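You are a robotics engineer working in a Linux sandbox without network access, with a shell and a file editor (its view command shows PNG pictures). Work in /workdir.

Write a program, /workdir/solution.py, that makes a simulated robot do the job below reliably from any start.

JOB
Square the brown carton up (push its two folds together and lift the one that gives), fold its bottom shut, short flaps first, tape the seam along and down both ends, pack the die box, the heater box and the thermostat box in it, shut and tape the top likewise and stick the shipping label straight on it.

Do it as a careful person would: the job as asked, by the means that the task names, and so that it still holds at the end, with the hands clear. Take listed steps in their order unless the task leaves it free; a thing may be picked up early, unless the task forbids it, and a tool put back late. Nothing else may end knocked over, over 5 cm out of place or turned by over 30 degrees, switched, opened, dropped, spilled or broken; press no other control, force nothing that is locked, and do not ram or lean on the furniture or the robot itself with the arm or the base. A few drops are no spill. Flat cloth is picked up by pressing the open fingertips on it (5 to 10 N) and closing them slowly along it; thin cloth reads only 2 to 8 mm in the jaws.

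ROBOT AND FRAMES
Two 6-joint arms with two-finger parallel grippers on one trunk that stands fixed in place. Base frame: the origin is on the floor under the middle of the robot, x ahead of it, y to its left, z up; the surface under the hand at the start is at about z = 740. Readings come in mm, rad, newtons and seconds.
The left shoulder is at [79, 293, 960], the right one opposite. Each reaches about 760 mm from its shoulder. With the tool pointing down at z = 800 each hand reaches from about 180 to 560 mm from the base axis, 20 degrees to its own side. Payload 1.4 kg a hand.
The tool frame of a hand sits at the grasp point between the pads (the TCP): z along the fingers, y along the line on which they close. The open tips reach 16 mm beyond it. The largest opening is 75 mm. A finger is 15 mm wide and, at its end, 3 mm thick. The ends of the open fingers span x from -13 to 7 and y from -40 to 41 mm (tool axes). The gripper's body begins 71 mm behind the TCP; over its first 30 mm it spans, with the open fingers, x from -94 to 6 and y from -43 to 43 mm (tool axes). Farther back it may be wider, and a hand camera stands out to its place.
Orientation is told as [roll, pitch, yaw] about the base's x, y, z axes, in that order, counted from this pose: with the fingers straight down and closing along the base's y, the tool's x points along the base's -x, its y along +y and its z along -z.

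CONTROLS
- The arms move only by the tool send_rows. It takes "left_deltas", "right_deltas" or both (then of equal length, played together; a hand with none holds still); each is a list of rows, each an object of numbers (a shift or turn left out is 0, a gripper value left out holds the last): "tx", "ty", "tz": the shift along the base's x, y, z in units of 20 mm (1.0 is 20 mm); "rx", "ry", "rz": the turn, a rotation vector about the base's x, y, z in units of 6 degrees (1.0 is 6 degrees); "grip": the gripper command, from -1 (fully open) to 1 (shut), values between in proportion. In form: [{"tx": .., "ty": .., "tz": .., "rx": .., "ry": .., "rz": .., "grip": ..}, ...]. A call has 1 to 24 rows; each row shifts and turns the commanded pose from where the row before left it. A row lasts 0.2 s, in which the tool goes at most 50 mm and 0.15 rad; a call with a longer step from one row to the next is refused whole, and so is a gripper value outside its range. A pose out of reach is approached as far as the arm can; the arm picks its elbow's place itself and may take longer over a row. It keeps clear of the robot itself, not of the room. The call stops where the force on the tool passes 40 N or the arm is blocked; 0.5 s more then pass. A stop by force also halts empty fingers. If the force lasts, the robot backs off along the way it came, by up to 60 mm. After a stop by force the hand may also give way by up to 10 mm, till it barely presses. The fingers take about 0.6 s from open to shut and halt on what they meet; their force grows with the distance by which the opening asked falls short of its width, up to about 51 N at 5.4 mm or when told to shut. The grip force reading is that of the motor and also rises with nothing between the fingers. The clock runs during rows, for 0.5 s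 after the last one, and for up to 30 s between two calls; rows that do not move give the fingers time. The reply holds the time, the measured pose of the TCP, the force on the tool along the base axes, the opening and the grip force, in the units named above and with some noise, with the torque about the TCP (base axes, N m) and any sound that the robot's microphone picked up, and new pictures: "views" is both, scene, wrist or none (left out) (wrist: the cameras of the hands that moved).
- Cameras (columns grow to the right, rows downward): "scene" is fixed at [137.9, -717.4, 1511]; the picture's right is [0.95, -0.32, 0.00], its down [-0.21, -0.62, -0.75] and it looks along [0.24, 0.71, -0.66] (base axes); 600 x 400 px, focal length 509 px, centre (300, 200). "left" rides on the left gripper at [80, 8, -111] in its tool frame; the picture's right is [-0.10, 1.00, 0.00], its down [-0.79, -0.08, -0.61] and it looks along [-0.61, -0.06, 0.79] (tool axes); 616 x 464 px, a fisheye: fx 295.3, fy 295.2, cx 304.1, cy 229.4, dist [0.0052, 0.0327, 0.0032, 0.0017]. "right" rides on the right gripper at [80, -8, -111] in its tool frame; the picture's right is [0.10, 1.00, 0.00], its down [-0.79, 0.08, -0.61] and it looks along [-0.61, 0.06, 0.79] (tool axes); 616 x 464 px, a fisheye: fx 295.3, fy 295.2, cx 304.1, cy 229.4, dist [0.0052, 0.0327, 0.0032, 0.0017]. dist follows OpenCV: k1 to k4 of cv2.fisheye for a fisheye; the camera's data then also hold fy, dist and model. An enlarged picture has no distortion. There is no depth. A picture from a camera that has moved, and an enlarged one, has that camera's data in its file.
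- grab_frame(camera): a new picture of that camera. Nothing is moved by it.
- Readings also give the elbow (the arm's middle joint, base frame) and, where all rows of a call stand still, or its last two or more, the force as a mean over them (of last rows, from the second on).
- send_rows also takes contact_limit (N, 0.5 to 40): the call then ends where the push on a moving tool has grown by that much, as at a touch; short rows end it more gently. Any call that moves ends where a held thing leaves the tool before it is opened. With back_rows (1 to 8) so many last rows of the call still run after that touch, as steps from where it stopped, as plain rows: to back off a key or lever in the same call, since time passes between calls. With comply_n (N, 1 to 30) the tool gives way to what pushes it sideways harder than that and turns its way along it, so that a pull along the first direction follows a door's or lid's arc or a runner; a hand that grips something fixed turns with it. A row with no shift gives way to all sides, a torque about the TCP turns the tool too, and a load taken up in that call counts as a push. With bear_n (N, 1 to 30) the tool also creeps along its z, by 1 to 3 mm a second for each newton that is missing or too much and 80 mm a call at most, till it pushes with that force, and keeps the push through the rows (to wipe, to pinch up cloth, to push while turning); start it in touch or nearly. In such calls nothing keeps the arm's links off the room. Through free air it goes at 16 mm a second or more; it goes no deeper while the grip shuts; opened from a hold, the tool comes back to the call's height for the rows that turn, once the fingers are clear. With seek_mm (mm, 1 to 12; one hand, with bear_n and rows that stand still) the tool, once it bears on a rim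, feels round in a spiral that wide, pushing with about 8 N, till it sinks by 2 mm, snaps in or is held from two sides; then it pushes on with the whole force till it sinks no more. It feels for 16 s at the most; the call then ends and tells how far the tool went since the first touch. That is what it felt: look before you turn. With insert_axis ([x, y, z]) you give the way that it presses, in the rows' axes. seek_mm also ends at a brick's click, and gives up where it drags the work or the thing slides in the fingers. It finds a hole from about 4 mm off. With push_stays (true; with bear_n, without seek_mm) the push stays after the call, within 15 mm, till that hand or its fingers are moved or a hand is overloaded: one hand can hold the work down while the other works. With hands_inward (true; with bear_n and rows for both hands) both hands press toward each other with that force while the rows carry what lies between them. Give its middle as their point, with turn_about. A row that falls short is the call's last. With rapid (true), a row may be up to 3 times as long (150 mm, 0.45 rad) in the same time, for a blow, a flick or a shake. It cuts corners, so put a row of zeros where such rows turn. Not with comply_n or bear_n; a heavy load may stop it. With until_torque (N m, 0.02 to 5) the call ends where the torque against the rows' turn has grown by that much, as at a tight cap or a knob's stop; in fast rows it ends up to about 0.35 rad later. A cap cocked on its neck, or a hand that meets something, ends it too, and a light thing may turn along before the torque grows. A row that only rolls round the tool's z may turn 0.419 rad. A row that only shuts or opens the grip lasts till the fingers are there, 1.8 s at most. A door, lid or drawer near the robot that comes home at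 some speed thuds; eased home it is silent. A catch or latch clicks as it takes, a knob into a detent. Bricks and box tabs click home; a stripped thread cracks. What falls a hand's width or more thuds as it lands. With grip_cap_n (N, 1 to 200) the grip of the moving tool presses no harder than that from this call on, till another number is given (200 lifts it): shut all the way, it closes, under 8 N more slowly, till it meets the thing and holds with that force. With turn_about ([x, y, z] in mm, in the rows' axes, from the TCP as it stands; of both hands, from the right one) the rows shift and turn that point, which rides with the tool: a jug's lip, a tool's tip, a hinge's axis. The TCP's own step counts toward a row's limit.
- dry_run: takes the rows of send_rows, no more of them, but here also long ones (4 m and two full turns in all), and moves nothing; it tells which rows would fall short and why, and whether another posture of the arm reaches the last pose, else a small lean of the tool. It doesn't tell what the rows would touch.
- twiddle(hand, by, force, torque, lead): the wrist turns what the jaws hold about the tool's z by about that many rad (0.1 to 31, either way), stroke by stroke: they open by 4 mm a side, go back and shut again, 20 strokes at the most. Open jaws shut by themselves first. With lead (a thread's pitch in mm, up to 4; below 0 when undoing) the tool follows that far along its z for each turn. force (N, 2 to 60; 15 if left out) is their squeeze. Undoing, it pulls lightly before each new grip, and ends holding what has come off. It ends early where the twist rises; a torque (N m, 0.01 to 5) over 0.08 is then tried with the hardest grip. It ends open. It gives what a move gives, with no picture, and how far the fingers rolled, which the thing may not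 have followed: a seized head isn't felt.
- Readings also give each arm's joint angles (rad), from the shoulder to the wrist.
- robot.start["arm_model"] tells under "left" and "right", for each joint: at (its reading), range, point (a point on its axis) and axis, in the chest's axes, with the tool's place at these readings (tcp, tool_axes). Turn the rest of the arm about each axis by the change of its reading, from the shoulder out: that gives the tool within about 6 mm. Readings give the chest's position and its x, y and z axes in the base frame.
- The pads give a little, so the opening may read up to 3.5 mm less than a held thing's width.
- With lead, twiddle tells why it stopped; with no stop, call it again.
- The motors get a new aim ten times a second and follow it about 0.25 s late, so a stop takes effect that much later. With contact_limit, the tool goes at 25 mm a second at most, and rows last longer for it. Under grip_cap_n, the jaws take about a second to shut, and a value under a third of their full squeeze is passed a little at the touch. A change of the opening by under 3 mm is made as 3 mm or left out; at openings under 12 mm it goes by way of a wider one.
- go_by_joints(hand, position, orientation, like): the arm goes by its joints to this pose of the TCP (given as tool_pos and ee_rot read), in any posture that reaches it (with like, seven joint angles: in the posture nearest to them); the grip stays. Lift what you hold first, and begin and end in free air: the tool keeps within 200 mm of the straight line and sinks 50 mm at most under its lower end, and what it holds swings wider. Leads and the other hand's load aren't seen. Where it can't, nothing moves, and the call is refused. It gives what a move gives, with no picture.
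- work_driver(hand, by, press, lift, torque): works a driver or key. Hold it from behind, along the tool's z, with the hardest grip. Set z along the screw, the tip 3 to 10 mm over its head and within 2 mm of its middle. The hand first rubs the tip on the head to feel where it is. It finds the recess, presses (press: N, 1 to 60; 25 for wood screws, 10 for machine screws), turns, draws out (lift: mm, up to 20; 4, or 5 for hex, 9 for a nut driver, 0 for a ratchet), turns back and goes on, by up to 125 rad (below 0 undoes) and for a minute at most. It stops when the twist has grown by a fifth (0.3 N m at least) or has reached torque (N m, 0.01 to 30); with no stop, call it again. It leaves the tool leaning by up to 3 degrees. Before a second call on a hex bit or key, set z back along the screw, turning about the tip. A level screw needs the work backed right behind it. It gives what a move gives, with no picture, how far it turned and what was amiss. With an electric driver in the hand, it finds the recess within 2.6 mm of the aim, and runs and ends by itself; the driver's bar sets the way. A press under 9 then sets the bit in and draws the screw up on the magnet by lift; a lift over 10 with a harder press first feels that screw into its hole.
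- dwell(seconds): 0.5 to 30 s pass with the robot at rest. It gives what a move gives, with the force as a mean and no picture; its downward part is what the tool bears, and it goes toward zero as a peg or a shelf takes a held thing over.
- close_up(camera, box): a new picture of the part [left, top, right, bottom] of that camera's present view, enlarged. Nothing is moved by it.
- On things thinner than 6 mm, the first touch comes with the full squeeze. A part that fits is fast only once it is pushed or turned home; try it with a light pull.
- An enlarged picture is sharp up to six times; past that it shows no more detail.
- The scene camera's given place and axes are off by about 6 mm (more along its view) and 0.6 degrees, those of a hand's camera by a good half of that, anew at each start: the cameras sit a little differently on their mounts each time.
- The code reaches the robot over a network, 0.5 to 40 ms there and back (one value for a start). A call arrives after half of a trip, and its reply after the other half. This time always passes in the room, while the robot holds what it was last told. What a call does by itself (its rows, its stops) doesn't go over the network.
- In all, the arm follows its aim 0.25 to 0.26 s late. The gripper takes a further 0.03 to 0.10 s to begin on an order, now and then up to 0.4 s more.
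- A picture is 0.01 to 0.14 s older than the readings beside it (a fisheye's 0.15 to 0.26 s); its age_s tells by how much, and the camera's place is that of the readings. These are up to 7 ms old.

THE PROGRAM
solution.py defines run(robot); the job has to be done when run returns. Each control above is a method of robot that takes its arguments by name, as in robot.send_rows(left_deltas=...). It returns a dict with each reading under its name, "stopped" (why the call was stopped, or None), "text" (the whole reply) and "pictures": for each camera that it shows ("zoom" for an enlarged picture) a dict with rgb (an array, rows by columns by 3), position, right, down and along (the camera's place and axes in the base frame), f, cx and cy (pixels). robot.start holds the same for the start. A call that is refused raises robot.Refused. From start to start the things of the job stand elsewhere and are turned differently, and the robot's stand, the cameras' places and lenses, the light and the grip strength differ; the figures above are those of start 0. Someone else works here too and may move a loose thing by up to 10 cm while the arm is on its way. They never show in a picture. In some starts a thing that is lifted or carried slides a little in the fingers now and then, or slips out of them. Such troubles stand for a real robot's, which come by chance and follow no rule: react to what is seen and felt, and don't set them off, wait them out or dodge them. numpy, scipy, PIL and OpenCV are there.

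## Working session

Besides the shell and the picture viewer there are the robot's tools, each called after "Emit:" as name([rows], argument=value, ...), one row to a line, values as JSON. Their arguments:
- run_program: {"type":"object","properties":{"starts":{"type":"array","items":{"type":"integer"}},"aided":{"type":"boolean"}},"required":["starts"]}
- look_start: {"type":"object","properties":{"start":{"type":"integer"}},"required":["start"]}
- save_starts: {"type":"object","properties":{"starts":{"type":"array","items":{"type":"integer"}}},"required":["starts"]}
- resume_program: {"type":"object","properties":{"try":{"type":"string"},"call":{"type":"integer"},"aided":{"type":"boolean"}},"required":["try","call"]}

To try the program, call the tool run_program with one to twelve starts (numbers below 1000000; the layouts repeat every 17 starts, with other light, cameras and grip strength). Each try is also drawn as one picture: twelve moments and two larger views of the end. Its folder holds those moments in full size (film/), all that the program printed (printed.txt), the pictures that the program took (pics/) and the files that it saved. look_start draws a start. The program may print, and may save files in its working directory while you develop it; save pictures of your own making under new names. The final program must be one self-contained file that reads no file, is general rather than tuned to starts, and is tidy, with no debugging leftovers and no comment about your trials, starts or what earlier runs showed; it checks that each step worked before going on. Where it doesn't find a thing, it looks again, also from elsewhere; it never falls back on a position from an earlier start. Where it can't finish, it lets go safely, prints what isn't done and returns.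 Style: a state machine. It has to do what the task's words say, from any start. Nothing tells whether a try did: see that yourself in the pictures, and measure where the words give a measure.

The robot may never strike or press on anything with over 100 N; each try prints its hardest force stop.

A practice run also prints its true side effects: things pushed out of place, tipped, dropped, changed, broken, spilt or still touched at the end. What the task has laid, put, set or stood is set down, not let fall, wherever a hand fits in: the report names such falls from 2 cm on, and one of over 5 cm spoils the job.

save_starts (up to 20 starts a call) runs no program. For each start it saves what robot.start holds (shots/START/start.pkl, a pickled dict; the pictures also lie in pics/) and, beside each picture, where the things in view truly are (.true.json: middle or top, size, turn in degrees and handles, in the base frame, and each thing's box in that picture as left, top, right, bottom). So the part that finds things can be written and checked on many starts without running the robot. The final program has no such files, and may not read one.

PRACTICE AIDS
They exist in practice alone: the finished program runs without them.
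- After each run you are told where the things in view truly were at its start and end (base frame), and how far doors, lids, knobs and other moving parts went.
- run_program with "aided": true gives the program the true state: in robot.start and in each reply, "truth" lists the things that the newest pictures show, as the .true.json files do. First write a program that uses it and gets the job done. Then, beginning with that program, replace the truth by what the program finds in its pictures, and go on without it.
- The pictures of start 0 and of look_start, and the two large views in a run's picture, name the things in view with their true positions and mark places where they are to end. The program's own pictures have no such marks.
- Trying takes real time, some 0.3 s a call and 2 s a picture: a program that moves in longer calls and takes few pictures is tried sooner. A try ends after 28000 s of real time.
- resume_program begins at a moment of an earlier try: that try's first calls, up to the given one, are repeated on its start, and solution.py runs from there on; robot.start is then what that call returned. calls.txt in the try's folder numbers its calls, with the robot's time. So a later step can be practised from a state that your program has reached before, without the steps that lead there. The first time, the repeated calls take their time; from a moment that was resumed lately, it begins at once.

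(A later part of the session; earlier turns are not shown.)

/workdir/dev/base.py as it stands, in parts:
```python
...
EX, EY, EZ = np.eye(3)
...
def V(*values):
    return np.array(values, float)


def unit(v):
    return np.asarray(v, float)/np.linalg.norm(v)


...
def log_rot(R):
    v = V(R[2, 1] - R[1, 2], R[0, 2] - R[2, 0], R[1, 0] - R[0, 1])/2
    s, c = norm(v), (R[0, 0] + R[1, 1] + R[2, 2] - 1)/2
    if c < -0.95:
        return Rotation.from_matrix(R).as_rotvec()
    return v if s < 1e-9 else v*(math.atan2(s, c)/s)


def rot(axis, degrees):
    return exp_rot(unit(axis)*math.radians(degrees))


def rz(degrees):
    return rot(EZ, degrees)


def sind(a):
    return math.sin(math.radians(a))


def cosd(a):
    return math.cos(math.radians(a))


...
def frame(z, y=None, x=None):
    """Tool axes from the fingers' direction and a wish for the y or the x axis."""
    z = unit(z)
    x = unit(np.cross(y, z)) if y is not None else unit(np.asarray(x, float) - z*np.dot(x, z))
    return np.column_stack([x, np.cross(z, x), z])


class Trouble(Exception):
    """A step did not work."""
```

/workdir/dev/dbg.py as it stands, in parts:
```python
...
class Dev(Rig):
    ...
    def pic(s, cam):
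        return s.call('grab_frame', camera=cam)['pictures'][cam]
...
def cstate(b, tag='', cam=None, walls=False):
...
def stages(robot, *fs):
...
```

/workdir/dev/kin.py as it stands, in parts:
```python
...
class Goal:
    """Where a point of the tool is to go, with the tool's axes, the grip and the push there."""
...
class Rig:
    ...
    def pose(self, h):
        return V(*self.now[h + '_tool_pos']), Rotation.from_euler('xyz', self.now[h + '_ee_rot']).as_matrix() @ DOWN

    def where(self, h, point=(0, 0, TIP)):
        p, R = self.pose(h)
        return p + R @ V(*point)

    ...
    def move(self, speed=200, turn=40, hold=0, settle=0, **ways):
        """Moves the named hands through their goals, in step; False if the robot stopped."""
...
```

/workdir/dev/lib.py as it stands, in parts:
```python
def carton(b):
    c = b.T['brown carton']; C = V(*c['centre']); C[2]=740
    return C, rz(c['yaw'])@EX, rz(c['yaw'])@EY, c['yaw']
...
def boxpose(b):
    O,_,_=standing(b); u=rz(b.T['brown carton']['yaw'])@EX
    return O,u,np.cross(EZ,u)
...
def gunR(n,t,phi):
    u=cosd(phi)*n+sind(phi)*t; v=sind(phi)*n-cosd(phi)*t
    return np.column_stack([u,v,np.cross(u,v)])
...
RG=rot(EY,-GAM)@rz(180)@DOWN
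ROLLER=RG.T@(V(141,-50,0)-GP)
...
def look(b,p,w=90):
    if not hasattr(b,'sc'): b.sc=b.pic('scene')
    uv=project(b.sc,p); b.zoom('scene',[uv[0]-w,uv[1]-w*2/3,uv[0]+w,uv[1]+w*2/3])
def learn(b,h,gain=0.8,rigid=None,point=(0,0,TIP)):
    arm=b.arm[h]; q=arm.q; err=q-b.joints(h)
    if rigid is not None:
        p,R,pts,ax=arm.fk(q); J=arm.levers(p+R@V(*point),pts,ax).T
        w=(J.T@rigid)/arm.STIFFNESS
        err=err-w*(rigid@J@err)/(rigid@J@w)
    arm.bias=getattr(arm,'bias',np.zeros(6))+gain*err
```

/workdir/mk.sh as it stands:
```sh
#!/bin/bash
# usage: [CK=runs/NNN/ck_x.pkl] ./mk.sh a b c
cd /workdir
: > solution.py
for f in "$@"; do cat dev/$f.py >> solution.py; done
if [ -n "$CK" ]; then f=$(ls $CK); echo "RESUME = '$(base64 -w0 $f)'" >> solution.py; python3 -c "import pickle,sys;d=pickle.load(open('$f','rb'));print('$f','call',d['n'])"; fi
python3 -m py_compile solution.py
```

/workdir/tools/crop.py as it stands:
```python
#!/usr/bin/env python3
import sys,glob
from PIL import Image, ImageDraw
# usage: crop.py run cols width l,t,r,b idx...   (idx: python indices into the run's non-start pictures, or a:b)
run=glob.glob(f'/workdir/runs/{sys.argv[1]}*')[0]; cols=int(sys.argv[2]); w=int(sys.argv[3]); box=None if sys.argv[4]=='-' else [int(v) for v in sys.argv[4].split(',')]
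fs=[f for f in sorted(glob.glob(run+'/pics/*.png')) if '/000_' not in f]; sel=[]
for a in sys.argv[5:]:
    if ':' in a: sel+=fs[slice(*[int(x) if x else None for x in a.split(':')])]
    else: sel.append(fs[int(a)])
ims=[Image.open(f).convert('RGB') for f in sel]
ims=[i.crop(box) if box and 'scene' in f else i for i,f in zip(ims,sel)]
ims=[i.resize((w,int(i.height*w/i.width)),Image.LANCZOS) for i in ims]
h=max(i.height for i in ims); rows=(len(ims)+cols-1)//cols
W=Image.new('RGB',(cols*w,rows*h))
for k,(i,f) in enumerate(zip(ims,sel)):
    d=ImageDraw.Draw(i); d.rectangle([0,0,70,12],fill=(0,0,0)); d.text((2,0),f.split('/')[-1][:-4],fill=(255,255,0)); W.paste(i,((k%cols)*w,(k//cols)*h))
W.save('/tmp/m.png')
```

```bash
cd /workdir && head -18 runs/044*/printed.txt | cut -c1-230; python3 tools/crop.py 044 4 400 - -9:
```

```text
[238] over t=272 | l [349.9 -90.6 983.2] e[-1.1  0.7 -0.8] r0.4 F[-2.  3. -1.] g69.5 | r [ 388.2 -550.4  950.1] e[8.1 1.6 1.7] r2.4 F[ 2. -4. -3.] g21.8
[239] press t=273 | l [349.5 -88.9 952.7] e[-1.5  2.3  0.7] r0.9 F[ 1. -2.  2.] g69.5
[240]  C[370.0, -181.0, 861.0] yaw-27.0 tilt90 kb=50 kt=0 kw=92 fb=48 ft=1 lb=88 lt=0 lw=88 rb=88 rw=88
[241] press t=274 | l [352.4 -92.  943.5] e[ 1.4 -0.8  1.5] r0.6 F[ 0. -2.  4.] g69.7
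[242]  C[370.0, -181.0, 861.0] yaw-27.0 tilt90 kb=59 kt=0 kw=92 fb=55 ft=2 lb=88 lt=0 lw=88 rb=88 rw=88
[243] press t=275 | l [352.5 -93.5 935.6] e[ 1.5 -2.2  3.6] r0.7 F[-1. -1.  7.] g69.5
[244]  C[371.0, -179.0, 861.0] yaw-27.0 tilt90 kb=68 kw=92 fb=61 ft=0 lb=88 lt=0 lw=88 rb=89 rw=88
[245] press t=276 | l [352.7 -94.3 926.6] e[ 1.6 -3.   3.6] r0.6 F[-1.  0. 11.] g69.3
[246]  C[371.0, -179.0, 861.0] yaw-27.0 tilt90 kb=78 kw=92 fb=73 ft=0 lb=89 lt=0 lw=88 rb=89 rw=88
[247] press t=277 | l [352.4 -94.7 918.8] e[ 1.4 -3.5  1.8] r1.0 F[-3.  1. 12.] g69.1
[248]  C[371.0, -179.0, 861.0] yaw-27.0 tilt90 kb=88 kw=92 fb=84 ft=0 lb=90 lt=0 lw=88 rb=90 rw=88
[249] press t=277 | l [352.6 -94.3 917.9] e[ 1.6 -3.1  1.9] r1.0 F[-2. -0. 12.] g69.1
[250]  C[371.0, -179.0, 861.0] yaw-27.0 tilt90 kb=89 kw=92 fb=86 ft=0 lb=90 lt=0 lw=88 rb=90 rw=88
[251] firm t=279 | l [351.6 -92.9 915.1] e[ 0.5 -1.6 -0.9] r0.3 F[-2. -0. 17.] g69.1
[252]  C[371.0, -179.0, 861.0] yaw-27.0 tilt90 kb=90 kw=92 fb=88 ft=0 lb=90 lt=0 lw=88 rb=90 rw=88
== CK held call 252
margin 23.571293701582448
[ 541.4 -182.7  950.6] [ 548.1 -189.1  954. ]
```

View /tmp/m.png

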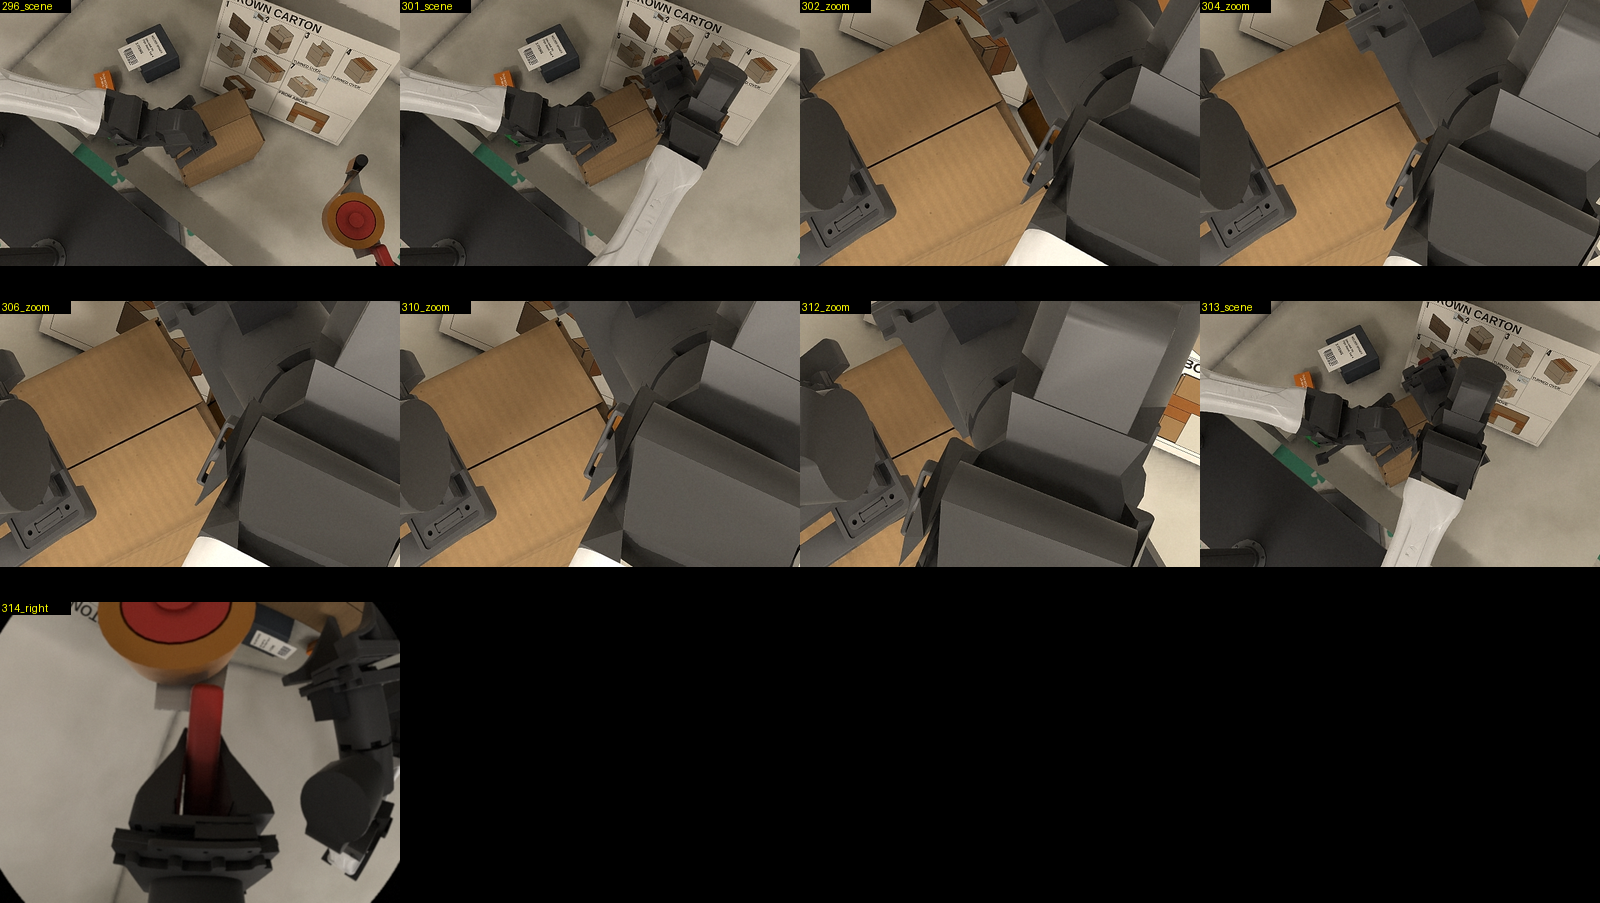

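```bash
cd /workdir && cat > dev/e21.py <<'E'
def taped(b,S): pass
def rest(b,S):
    O,u,v=boxpose(b); T=O+53*EZ; t=-u
    def go(a,z,push=None,phi=-15,**kw):
        ok=b.move(right=Goal(T+a*t+z*EZ,gunR(-EZ,t,phi)@RG,push=push,point=ROLLER),**kw)
        d=b.where('right',ROLLER)-T
        print(f'[{b.n}] want',a,z,'roller',V(d@t,d@v,d[2]),'F',b.now['right_contact_force'],'T',b.now['right_ft_torque'])
        if not ok: raise Trouble('stop')
    b.pic('left')
    go(-30,12,-7*EZ,speed=30); b.pic('left')
    b.arm['left'].bias=np.zeros(6)
    b.move(left=[Goal(push=-2*EZ),Goal(T+90*t+40*EZ),Goal(T+110*t+130*v+60*EZ,frame(sind(55)*unit(u-v)-cosd(55)*EZ,y=unit(u+v)))],speed=100); cstate(b,cam='scene'); b.pic('left')
    go(20,12,-7*EZ,speed=30); cstate(b,cam='scene'); b.pic('left')
    go(70,12,-7*EZ,phi=-30,speed=30); cstate(b,cam='scene'); b.pic('left')
def run(robot): stages(robot,taped,rest)
E
CK=runs/044*/ck_taped.pkl ./mk.sh base kin cam dbg lib e21
```

```text
runs/044_start7/ck_taped.pkl call 270
```

Emit:
resume_program(try="044_start7", call=270, aided=true)

```text
start 7: the program ran to its end; ended at 310 s after 12 calls; force stops 0; side effects: sc gun is still touched; picture: runs/045_start7/film.png
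truly, at the start (base frame, mm): brown carton middle [395.0, -84.0, 742.0], turned -103.0 degrees; die box middle [309.0, 111.0, 760.0], turned -2.0 degrees; brown carton inside top [351.0, -74.0, 813.0], turned -103.0 degrees; heater box middle [246.0, 216.0, 758.0], turned -96.0 degrees; thermostat box middle [367.0, 236.0, 759.0], turned -125.0 degrees; shipping label middle [493.0, 194.0, 815.0], turned -114.0 degrees; label feeder middle [517.0, 184.0, 777.0], turned -114.0 degrees; brown carton left bottom flap middle [321.0, -36.0, 748.0], turned to 0.0 degrees (shut 90.0, open 0.0); brown carton front bottom flap middle [310.0, -65.0, 742.0], turned to 0.0 degrees (shut 90.0, open 0.0); brown carton left wall middle [401.0, -55.0, 748.0], turned to 2.0 degrees (shut 90.0, open 0.0); brown carton back bottom flap middle [280.0, -201.0, 751.0], turned to 0.0 degrees (shut 90.0, open 0.0); brown carton back wall middle [364.0, -220.0, 751.0], turned to 178.0 degrees (shut 90.0, open 0.0); brown carton left top flap middle [482.0, -73.0, 748.0], turned to 0.0 degrees (shut 90.0, open 0.0); brown carton front top flap middle [479.0, -103.0, 742.0], turned to 0.0 degrees (shut 90.0, open 0.0); brown carton back top flap middle [448.0, -239.0, 751.0], turned to 0.0 degrees (shut 90.0, open 0.0); leaflet middle [675.0, -159.0, 873.0], turned -77.0 degrees
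truly, at the end (base frame, mm): brown carton middle [378.0, -175.0, 861.0], turned -24.0 degrees; die box middle [309.0, 111.0, 760.0], turned -2.0 degrees; brown carton inside top [407.0, -110.0, 906.0], turned -24.0 degrees; heater box middle [246.0, 216.0, 758.0], turned -96.0 degrees; thermostat box middle [367.0, 236.0, 759.0], turned -125.0 degrees; shipping label middle [493.0, 194.0, 815.0], turned -114.0 degrees; red tape gun middle [316.0, -68.0, 1073.0], turned -26.0 degrees; brown carton left bottom flap middle [349.0, -85.0, 908.0], turned to 90.0 degrees (shut 90.0, open 0.0); brown carton back bottom flap middle [428.0, -80.0, 912.0], turned to 90.3 degrees (shut 90.0, open 0.0); brown carton left wall middle [318.0, -69.0, 861.0], turned to 87.2 degrees (shut 90.0, open 0.0); brown carton back wall middle [443.0, -47.0, 861.0], turned to 92.8 degrees (shut 90.0, open 0.0); brown carton front bottom flap middle [392.0, -143.0, 912.0], turned to 89.8 degrees (shut 90.0, open 0.0); brown carton left top flap middle [318.0, -69.0, 779.0], turned to 0.0 degrees (shut 90.0, open 0.0); brown carton right bottom flap middle [471.0, -137.0, 908.0], turned to 90.0 degrees (shut 90.0, open 0.0); brown carton back top flap middle [442.0, -49.0, 775.0], turned to 3.4 degrees (shut 90.0, open 0.0); label feeder middle [517.0, 184.0, 777.0], turned -114.0 degrees
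truly, parts that move: brown carton left bottom flap turns from 90 (shut) to 0 (open) degrees: 0 at the start, 0 to 90 on the way, 90 at the end; brown carton front bottom flap turns from 90 (shut) to 0 (open) degrees: 0 at the start, 0 to 90.3 on the way, 89.8 at the end; brown carton left wall turns from 90 (shut) to 0 (open) degrees: 2 at the start, 2 to 88.3 on the way, 87.2 at the end; brown carton back bottom flap turns from 90 (shut) to 0 (open) degrees: 0 at the start, 0 to 90.3 on the way, 90.3 at the end; brown carton back wall turns from 90 (shut) to 0 (open) degrees: 178 at the start, 91.7 to 178 on the way, 92.8 at the end; brown carton left top flap turns from 90 (shut) to 0 (open) degrees: 0 at the start, 0 to 0 on the way, 0 at the end; brown carton front top flap turns from 90 (shut) to 0 (open) degrees: 0 at the start, -3.3 to 2.1 on the way, 0 at the end; brown carton back top flap turns from 90 (shut) to 0 (open) degrees: 0 at the start, 0 to 6.4 on the way, 3.4 at the end
[272] TEXT ['heard: rip']
[272] want -30 12 roller [-36.4  -3.4  13.6] F [2.0, -1.1, 2.1] T [-0.08, -0.05, 0.01]
[275]  C[378.0, -175.0, 861.0] yaw-24.0 tilt90 kb=90 kw=93 fb=90 ft=0 lb=90 lt=0 lw=87 rb=90
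[277] TEXT ['heard: rip, rip']
[277] want 20 12 roller [16.7 -2.  14.2] F [2.5, 0.2, 2.0] T [-0.07, 0.01, 0.05]
[278]  C[378.0, -175.0, 861.0] yaw-24.0 tilt90 kb=90 kt=4 kw=93 fb=90 lb=90 lt=0 lw=87 rb=90
[280] TEXT ['heard: rip, rip']
[280] want 70 12 roller [75.5  3.  14.7] F [1.7, 0.7, 4.0] T [-0.2, -0.19, 0.06]
[281]  C[378.0, -175.0, 861.0] yaw-24.0 tilt90 kb=90 kt=3 kw=93 fb=90 lb=90 lt=0 lw=87 rb=90
== CK rest call 282
```

```bash
cd /workdir && python3 tools/crop.py 045 3 520 - -8:
```

```text
(no output)
```

View /tmp/m.png

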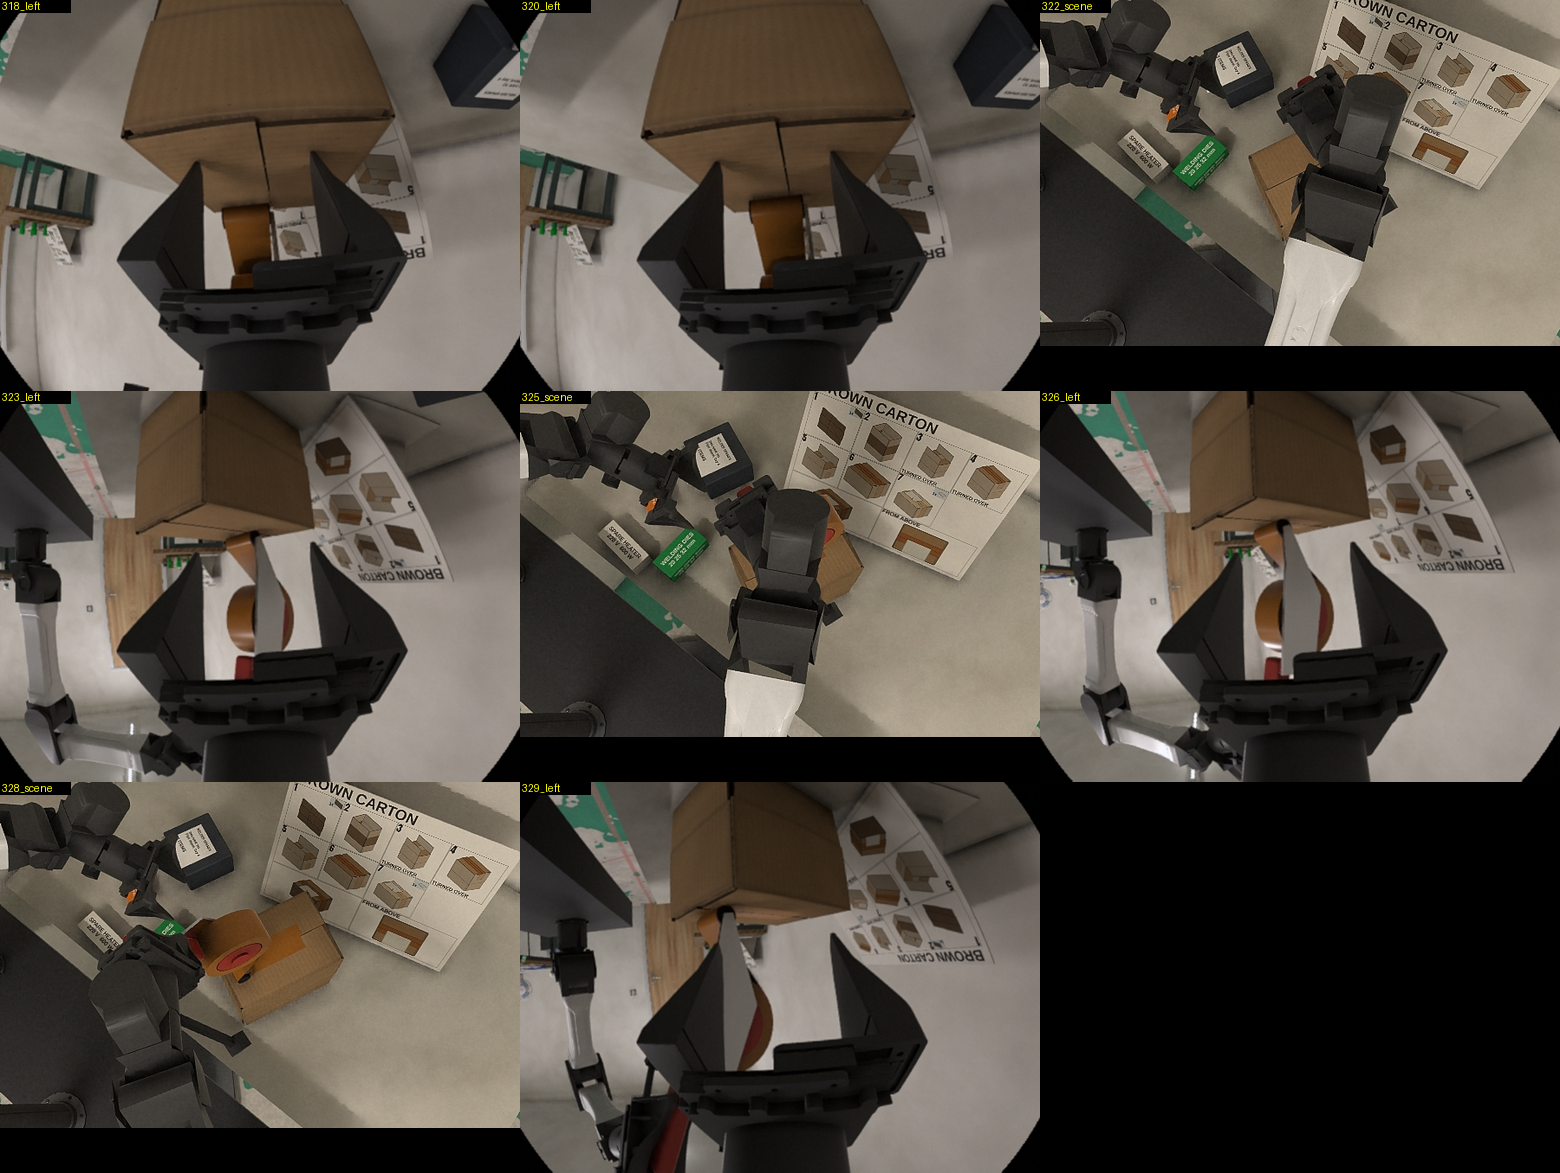

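```bash
cd /workdir
cat > dev/e22.py <<'E'
def rest(b,S): pass
def down(b,S):
    O,u,v=boxpose(b); T=O+53*EZ; t=-u
    def go(a,z,push=None,phi=-15,**kw):
        ok=b.move(right=Goal(T+a*t+z*EZ,gunR(-EZ,t,phi)@RG,push=push,point=ROLLER),**kw)
        d=b.where('right',ROLLER)-T
        print(f'[{b.n}] want',a,z,phi,'roller',V(d@t,d@v,d[2]),'F',b.now['right_contact_force'],'T',b.now['right_ft_torque']); look(b,T+30*t-30*EZ,70); cstate(b,walls=True)
        if not ok: raise Trouble('stop')
    look(b,T,70)
    b.move(left=Goal(T+60*t+190*v+40*EZ),speed=100)
    go(100,12,-5*EZ,phi=-55,speed=30,turn=15)
    go(113,8,-2*EZ-1*t,phi=-60,speed=20,turn=15)
    go(116,-5,-1*t,phi=-60,speed=20); b.pic('left')
    go(116,-25,-2*t,phi=-60,speed=20)
    go(116,-50,-2*t,phi=-60,speed=20); b.pic('left')
    go(116,-50,-2*t,phi=-40,speed=20,turn=15)
    go(116,-50,-2*t,phi=-25,speed=20,turn=15); b.pic('left')
    go(116,-50,-2*t,phi=-10,speed=20,turn=15)
def run(robot): stages(robot,rest,down)
E
CK=runs/045*/ck_rest.pkl ./mk.sh base kin cam dbg lib e22
```

```text
runs/045_start7/ck_rest.pkl call 282
```

Emit:
resume_program(try="045_start7", call=282, aided=true)

```text
start 7: the program crashed; ended at 317 s after 12 calls; force stops 0; side effects: sc gun is still touched; picture: runs/046_start7/film.png
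truly, at the start (base frame, mm): brown carton middle [395.0, -84.0, 742.0], turned -103.0 degrees; die box middle [309.0, 111.0, 760.0], turned -2.0 degrees; brown carton inside top [351.0, -74.0, 813.0], turned -103.0 degrees; heater box middle [246.0, 216.0, 758.0], turned -96.0 degrees; thermostat box middle [367.0, 236.0, 759.0], turned -125.0 degrees; shipping label middle [493.0, 194.0, 815.0], turned -114.0 degrees; label feeder middle [517.0, 184.0, 777.0], turned -114.0 degrees; brown carton left bottom flap middle [321.0, -36.0, 748.0], turned to 0.0 degrees (shut 90.0, open 0.0); brown carton front bottom flap middle [310.0, -65.0, 742.0], turned to 0.0 degrees (shut 90.0, open 0.0); brown carton left wall middle [401.0, -55.0, 748.0], turned to 2.0 degrees (shut 90.0, open 0.0); brown carton back bottom flap middle [280.0, -201.0, 751.0], turned to 0.0 degrees (shut 90.0, open 0.0); brown carton back wall middle [364.0, -220.0, 751.0], turned to 178.0 degrees (shut 90.0, open 0.0); brown carton left top flap middle [482.0, -73.0, 748.0], turned to 0.0 degrees (shut 90.0, open 0.0); brown carton front top flap middle [479.0, -103.0, 742.0], turned to 0.0 degrees (shut 90.0, open 0.0); brown carton back top flap middle [448.0, -239.0, 751.0], turned to 0.0 degrees (shut 90.0, open 0.0); leaflet middle [675.0, -159.0, 873.0], turned -77.0 degrees
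truly, at the end (base frame, mm): brown carton middle [379.0, -177.0, 861.0], turned -24.0 degrees; die box middle [309.0, 111.0, 760.0], turned -2.0 degrees; brown carton inside top [409.0, -112.0, 906.0], turned -24.0 degrees; heater box middle [246.0, 216.0, 758.0], turned -96.0 degrees; thermostat box middle [367.0, 236.0, 759.0], turned -125.0 degrees; shipping label middle [493.0, 194.0, 815.0], turned -114.0 degrees; red tape gun middle [218.0, -15.0, 1020.0], turned -26.0 degrees; brown carton back wall middle [445.0, -49.0, 861.0], turned to 92.8 degrees (shut 90.0, open 0.0); brown carton back bottom flap middle [430.0, -82.0, 912.0], turned to 90.3 degrees (shut 90.0, open 0.0); brown carton left bottom flap middle [351.0, -87.0, 908.0], turned to 90.0 degrees (shut 90.0, open 0.0); label feeder middle [517.0, 184.0, 777.0], turned -114.0 degrees; brown carton left wall middle [319.0, -71.0, 861.0], turned to 87.2 degrees (shut 90.0, open 0.0); brown carton back top flap middle [444.0, -50.0, 775.0], turned to 1.5 degrees (shut 90.0, open 0.0); brown carton right bottom flap middle [473.0, -139.0, 908.0], turned to 90.0 degrees (shut 90.0, open 0.0); brown carton front bottom flap middle [394.0, -145.0, 912.0], turned to 89.8 degrees (shut 90.0, open 0.0); brown carton left top flap middle [319.0, -71.0, 779.0], turned to 0.0 degrees (shut 90.0, open 0.0)
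truly, parts that move: brown carton left bottom flap turns from 90 (shut) to 0 (open) degrees: 0 at the start, 0 to 90 on the way, 90 at the end; brown carton front bottom flap turns from 90 (shut) to 0 (open) degrees: 0 at the start, 0 to 90.3 on the way, 89.8 at the end; brown carton left wall turns from 90 (shut) to 0 (open) degrees: 2 at the start, 2 to 87.2 on the way, 87.2 at the end; brown carton back bottom flap turns from 90 (shut) to 0 (open) degrees: 0 at the start, 0 to 90.3 on the way, 90.3 at the end; brown carton back wall turns from 90 (shut) to 0 (open) degrees: 178 at the start, 92.8 to 178 on the way, 92.8 at the end; brown carton left top flap turns from 90 (shut) to 0 (open) degrees: 0 at the start, 0 to 0 on the way, 0 at the end; brown carton front top flap turns from 90 (shut) to 0 (open) degrees: 0 at the start, -2.7 to 0.2 on the way, 0.2 at the end; brown carton back top flap turns from 90 (shut) to 0 (open) degrees: 0 at the start, 0 to 3.4 on the way, 1.5 at the end
[286] TEXT ['heard: rip']
[286] want 100 12 -55 roller [99.   7.5 13.9] F [-0.6, -0.2, 3.0] T [-0.31, -0.45, 0.01]
[287]  C[378.0, -176.0, 861.0] yaw-24.0 tilt90 kw=93 lw=87
[288] want 113 8 -60 roller [118.7   9.4  -3.7] F [0.2, -0.3, -0.8] T [0.08, 0.31, 0.05]
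[289]  C[379.0, -177.0, 861.0] yaw-24.0 tilt90 kw=93 lw=87
[290] want 116 -5 -60 roller [119.5   9.5  -5.8] F [0.9, -0.1, -3.7] T [0.12, 0.34, 0.07]
[291]  C[379.0, -177.0, 861.0] yaw-24.0 tilt90 kw=93 lw=87
[293] TEXT ["right hand out of reach, approached as far as the arm can: row 1 (row 1: the arm would meet the robot's body; short by 4.0 mm and 0.0 rad)"]
[293] want 116 -25 -60 roller [119.5   9.5  -5.6] F [0.6, -0.1, -3.2] T [0.09, 0.36, 0.06]
[294]  C[379.0, -177.0, 861.0] yaw-24.0 tilt90 kw=93 lw=87
Traceback (most recent call last):
  File "solution.py", line 512, in run
    def run(robot): stages(robot,rest,down)
                    ~~~~~~^^^^^^^^^^^^^^^^^
  File "solution.py", line 368, in stages
    f(b, S); checkpoint(b, f.__name__, S)
    ~^^^^^^
  File "solution.py", line 507, in down
    go(116,-25,-2*t,phi=-60,speed=20)
    ~~^^^^^^^^^^^^^^^^^^^^^^^^^^^^^^^
  File "solution.py", line 501, in go
    if not ok: raise Trouble('stop')
               ^^^^^^^^^^^^^^^^^^^^^
<run_path>.Trouble: stop
```

```bash
cd /workdir && python3 tools/crop.py 046 4 400 - -12:
```

```text
(no output)
```

View /tmp/m.png

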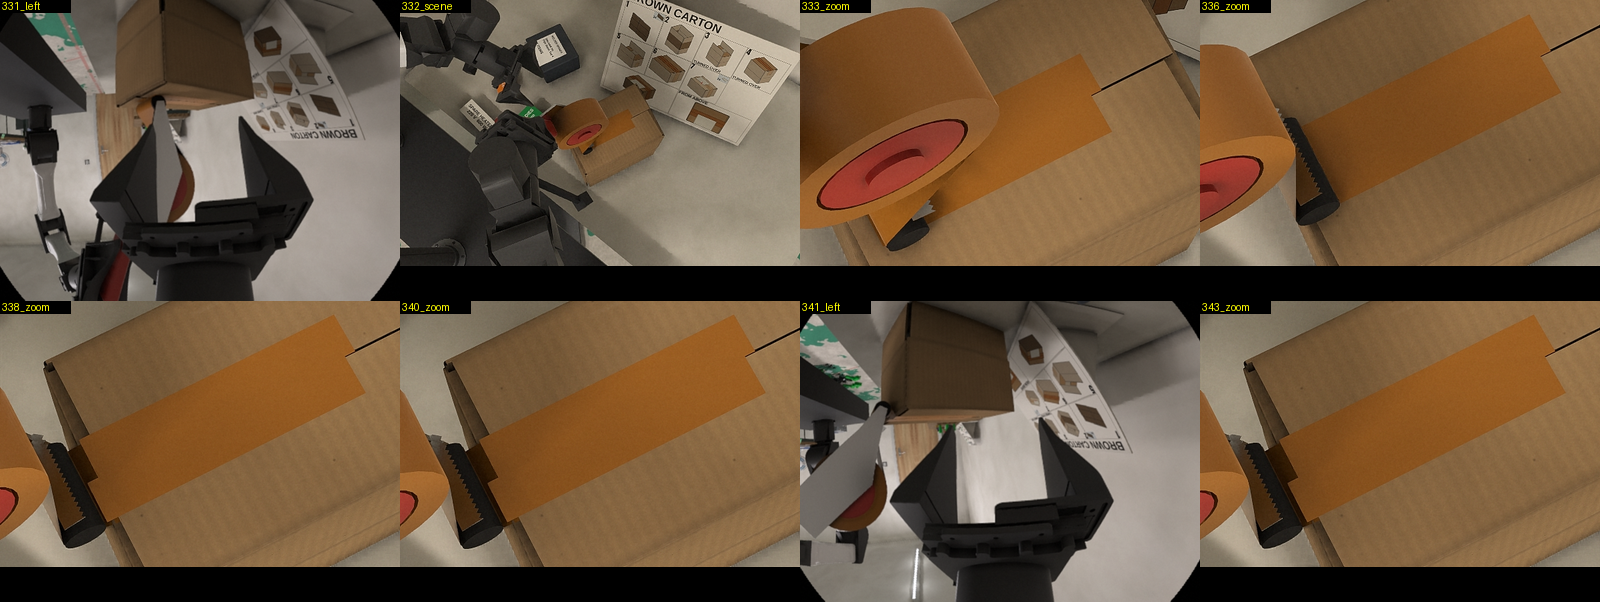

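```bash
cd /workdir
cat >> dev/lib.py <<'E'
def troller(b):
    g=b.T['red tape gun']; c=V(*g['centre']); d=unit(V(*g['handles'][0])-c)
    tl=g['tilt']; w=None
    w0=rz(g['yaw']-90)@EX; w=unit(sind(tl)*w0+cosd(tl)*EZ); w=unit(w-d*(w@d))
    u=rot(w,-11.5)@(-d); v=np.cross(w,u)
    return c+141*u-50*v
E
cat > dev/e23.py <<'E'
def rest(b,S): pass
def rules(b,S):
    O,u,v=boxpose(b); T=O+53*EZ; t=-u
    def go(a,z,push=None,phi=-15,see=0,fix=None,lat=0,**kw):
        ok=b.move(right=Goal(T+a*t+z*EZ+lat*v,gunR(-EZ,t,phi)@RG,push=push,point=ROLLER),**kw)
        d=b.where('right',ROLLER)-T; R=b.pose('right')[1]@(gunR(-EZ,t,phi)@RG).T; r=np.degrees(log_rot(R))
        o=f'[{b.n}] want {a} {z} {phi} roller {V(d@t,d@v,d[2])} rot {V(r@t,r@v,r[2])} F {V(*b.now["right_contact_force"]).round()}'
        if see:
            if see==1: b.pic('left')
            else: look(b,T-40*t-20*EZ,75)
            if 'red tape gun' in [x['name'] for x in b.newest]: d=troller(b)-T; o+=f' true {V(d@t,d@v,d[2])}'
        print(o)
        if fix is not None: learn(b,'right',rigid=None if fix is 0 else fix,point=ROLLER)
        if not ok: raise Trouble('stop')
    go(70,40,phi=-30,speed=40,fix=0,see=2)
    go(60,70,phi=-30,speed=40,fix=0,see=2)
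    b.move(left=Goal(T-20*t+170*v+30*EZ,frame(sind(60)*unit(u*0.6-v)-cosd(60)*EZ,y=unit(u+0.6*v))),speed=100)
    go(-40,40,phi=-30,speed=80,fix=0); go(-40,22,phi=-30,speed=80,fix=0,see=1)
    go(-40,12,-6*EZ,phi=-30,speed=30,fix=EZ)
    go(-70,12,-6*EZ,phi=-30,speed=30,fix=EZ,see=1)
    go(-98,12,-6*EZ,phi=-30,speed=30,fix=EZ,see=1)
    go(-98,45,phi=-30,speed=40); go(0,60,phi=-30,speed=80,see=2)
def run(robot): stages(robot,rest,rules)
E
sed -i 's/if fix is 0 else/if np.isscalar(fix) else/' dev/e23.py
CK=runs/045*/ck_rest.pkl ./mk.sh base kin cam dbg lib e23
```

```text
runs/045_start7/ck_rest.pkl call 282
```

Emit:
resume_program(try="045_start7", call=282, aided=true)

```text
start 7: the program ran to its end; ended at 326 s after 17 calls; force stops 0; side effects: sc gun is still touched; picture: runs/047_start7/film.png
truly, at the start (base frame, mm): brown carton middle [395.0, -84.0, 742.0], turned -103.0 degrees; die box middle [309.0, 111.0, 760.0], turned -2.0 degrees; brown carton inside top [351.0, -74.0, 813.0], turned -103.0 degrees; heater box middle [246.0, 216.0, 758.0], turned -96.0 degrees; thermostat box middle [367.0, 236.0, 759.0], turned -125.0 degrees; shipping label middle [493.0, 194.0, 815.0], turned -114.0 degrees; label feeder middle [517.0, 184.0, 777.0], turned -114.0 degrees; brown carton left bottom flap middle [321.0, -36.0, 748.0], turned to 0.0 degrees (shut 90.0, open 0.0); brown carton front bottom flap middle [310.0, -65.0, 742.0], turned to 0.0 degrees (shut 90.0, open 0.0); brown carton left wall middle [401.0, -55.0, 748.0], turned to 2.0 degrees (shut 90.0, open 0.0); brown carton back bottom flap middle [280.0, -201.0, 751.0], turned to 0.0 degrees (shut 90.0, open 0.0); brown carton back wall middle [364.0, -220.0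, 751.0], turned to 178.0 degrees (shut 90.0, open 0.0); brown carton left top flap middle [482.0, -73.0, 748.0], turned to 0.0 degrees (shut 90.0, open 0.0); brown carton front top flap middle [479.0, -103.0, 742.0], turned to 0.0 degrees (shut 90.0, open 0.0); brown carton back top flap middle [448.0, -239.0, 751.0], turned to 0.0 degrees (shut 90.0, open 0.0); leaflet middle [675.0, -159.0, 873.0], turned -77.0 degrees
truly, at the end (base frame, mm): brown carton middle [377.0, -176.0, 861.0], turned -24.0 degrees; die box middle [309.0, 111.0, 760.0], turned -2.0 degrees; brown carton inside top [407.0, -111.0, 906.0], turned -24.0 degrees; heater box middle [246.0, 216.0, 758.0], turned -96.0 degrees; thermostat box middle [367.0, 236.0, 759.0], turned -125.0 degrees; shipping label middle [493.0, 194.0, 815.0], turned -114.0 degrees; red tape gun middle [369.0, -108.0, 1118.0], turned -32.0 degrees; brown carton back wall middle [442.0, -48.0, 861.0], turned to 92.8 degrees (shut 90.0, open 0.0); brown carton back bottom flap middle [428.0, -81.0, 912.0], turned to 90.3 degrees (shut 90.0, open 0.0); brown carton right bottom flap middle [471.0, -138.0, 908.0], turned to 90.0 degrees (shut 90.0, open 0.0); brown carton left bottom flap middle [349.0, -86.0, 908.0], turned to 90.0 degrees (shut 90.0, open 0.0); brown carton back top flap middle [442.0, -49.0, 775.0], turned to 1.9 degrees (shut 90.0, open 0.0); label feeder middle [517.0, 184.0, 777.0], turned -114.0 degrees; brown carton right wall middle [502.0, -154.0, 861.0], turned to 87.2 degrees (shut 90.0, open 0.0); brown carton front bottom flap middle [392.0, -144.0, 912.0], turned to 90.3 degrees (shut 90.0, open 0.0); brown carton left wall middle [317.0, -70.0, 861.0], turned to 87.2 degrees (shut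 90.0, open 0.0)
truly, parts that move: brown carton left bottom flap turns from 90 (shut) to 0 (open) degrees: 0 at the start, 0 to 90 on the way, 90 at the end; brown carton front bottom flap turns from 90 (shut) to 0 (open) degrees: 0 at the start, 0 to 90.3 on the way, 90.3 at the end; brown carton left wall turns from 90 (shut) to 0 (open) degrees: 2 at the start, 2 to 87.2 on the way, 87.2 at the end; brown carton back bottom flap turns from 90 (shut) to 0 (open) degrees: 0 at the start, 0 to 90.3 on the way, 90.3 at the end; brown carton back wall turns from 90 (shut) to 0 (open) degrees: 178 at the start, 92.8 to 178 on the way, 92.8 at the end; brown carton left top flap turns from 90 (shut) to 0 (open) degrees: 0 at the start, 0 to 0 on the way, 0 at the end; brown carton front top flap turns from 90 (shut) to 0 (open) degrees: 0 at the start, 0 to 0 on the way, 0 at the end; brown carton back top flap turns from 90 (shut) to 0 (open) degrees: 0 at the start, 0 to 3.4 on the way, 1.9 at the end
[283] want 70 40 -30 roller [74.1  5.9 36.2] rot [0.2 1.1 0. ] F [-1. -1. -6.] true [79.6  3.2 32.4]
[286] want 60 70 -30 roller [58.3  3.  70.2] rot [ 0.1 -0.7  0.9] F [-2. -0. -7.] true [66.1  0.1 66.1]
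[289] TEXT ['heard: snap']
[289] want -40 40 -30 roller [-41.9  -3.5  38.5] rot [ 0.6 -0.2 -0.6] F [-1.  0. -3.]
[290] want -40 22 -30 roller [-39.2   1.6  42. ] rot [-2.2 -1.4  0.7] F [ 1.  2. -2.] true [-31.6  -6.2  37.1]
[292] TEXT ['heard: rip']
[292] want -40 12 -30 roller [-32.8  -5.3  13.1] rot [-0.   0.2  0.8] F [-0. -0.  2.]
[293] TEXT ['heard: rip']
[293] want -70 12 -30 roller [-83.6  17.8  12.3] rot [-1.2 -0.9 -0.2] F [-2. -0.  1.] true [-80.   10.8  12.3]
[295] want -98 12 -30 roller [-102.3    6.8   11.5] rot [-0.5 -0.6  0.3] F [-3.  0.  1.] true [-96.7   1.7  11.9]
[297] want -98 45 -30 roller [-88.3 -14.4  31.2] rot [2.3 2.1 0.1] F [-3.  0. -6.]
[298] TEXT ['heard: snap']
[298] want 0 60 -30 roller [ 10.4 -16.6  59.4] rot [ 0.8  1.1 -0.4] F [ 2. -0. -3.] true [ 16.7 -19.   56.2]
== CK rules call 299
```

```bash
cd /workdir && python3 tools/crop.py 047 3 520 - -6:
```

```text
(no output)
```

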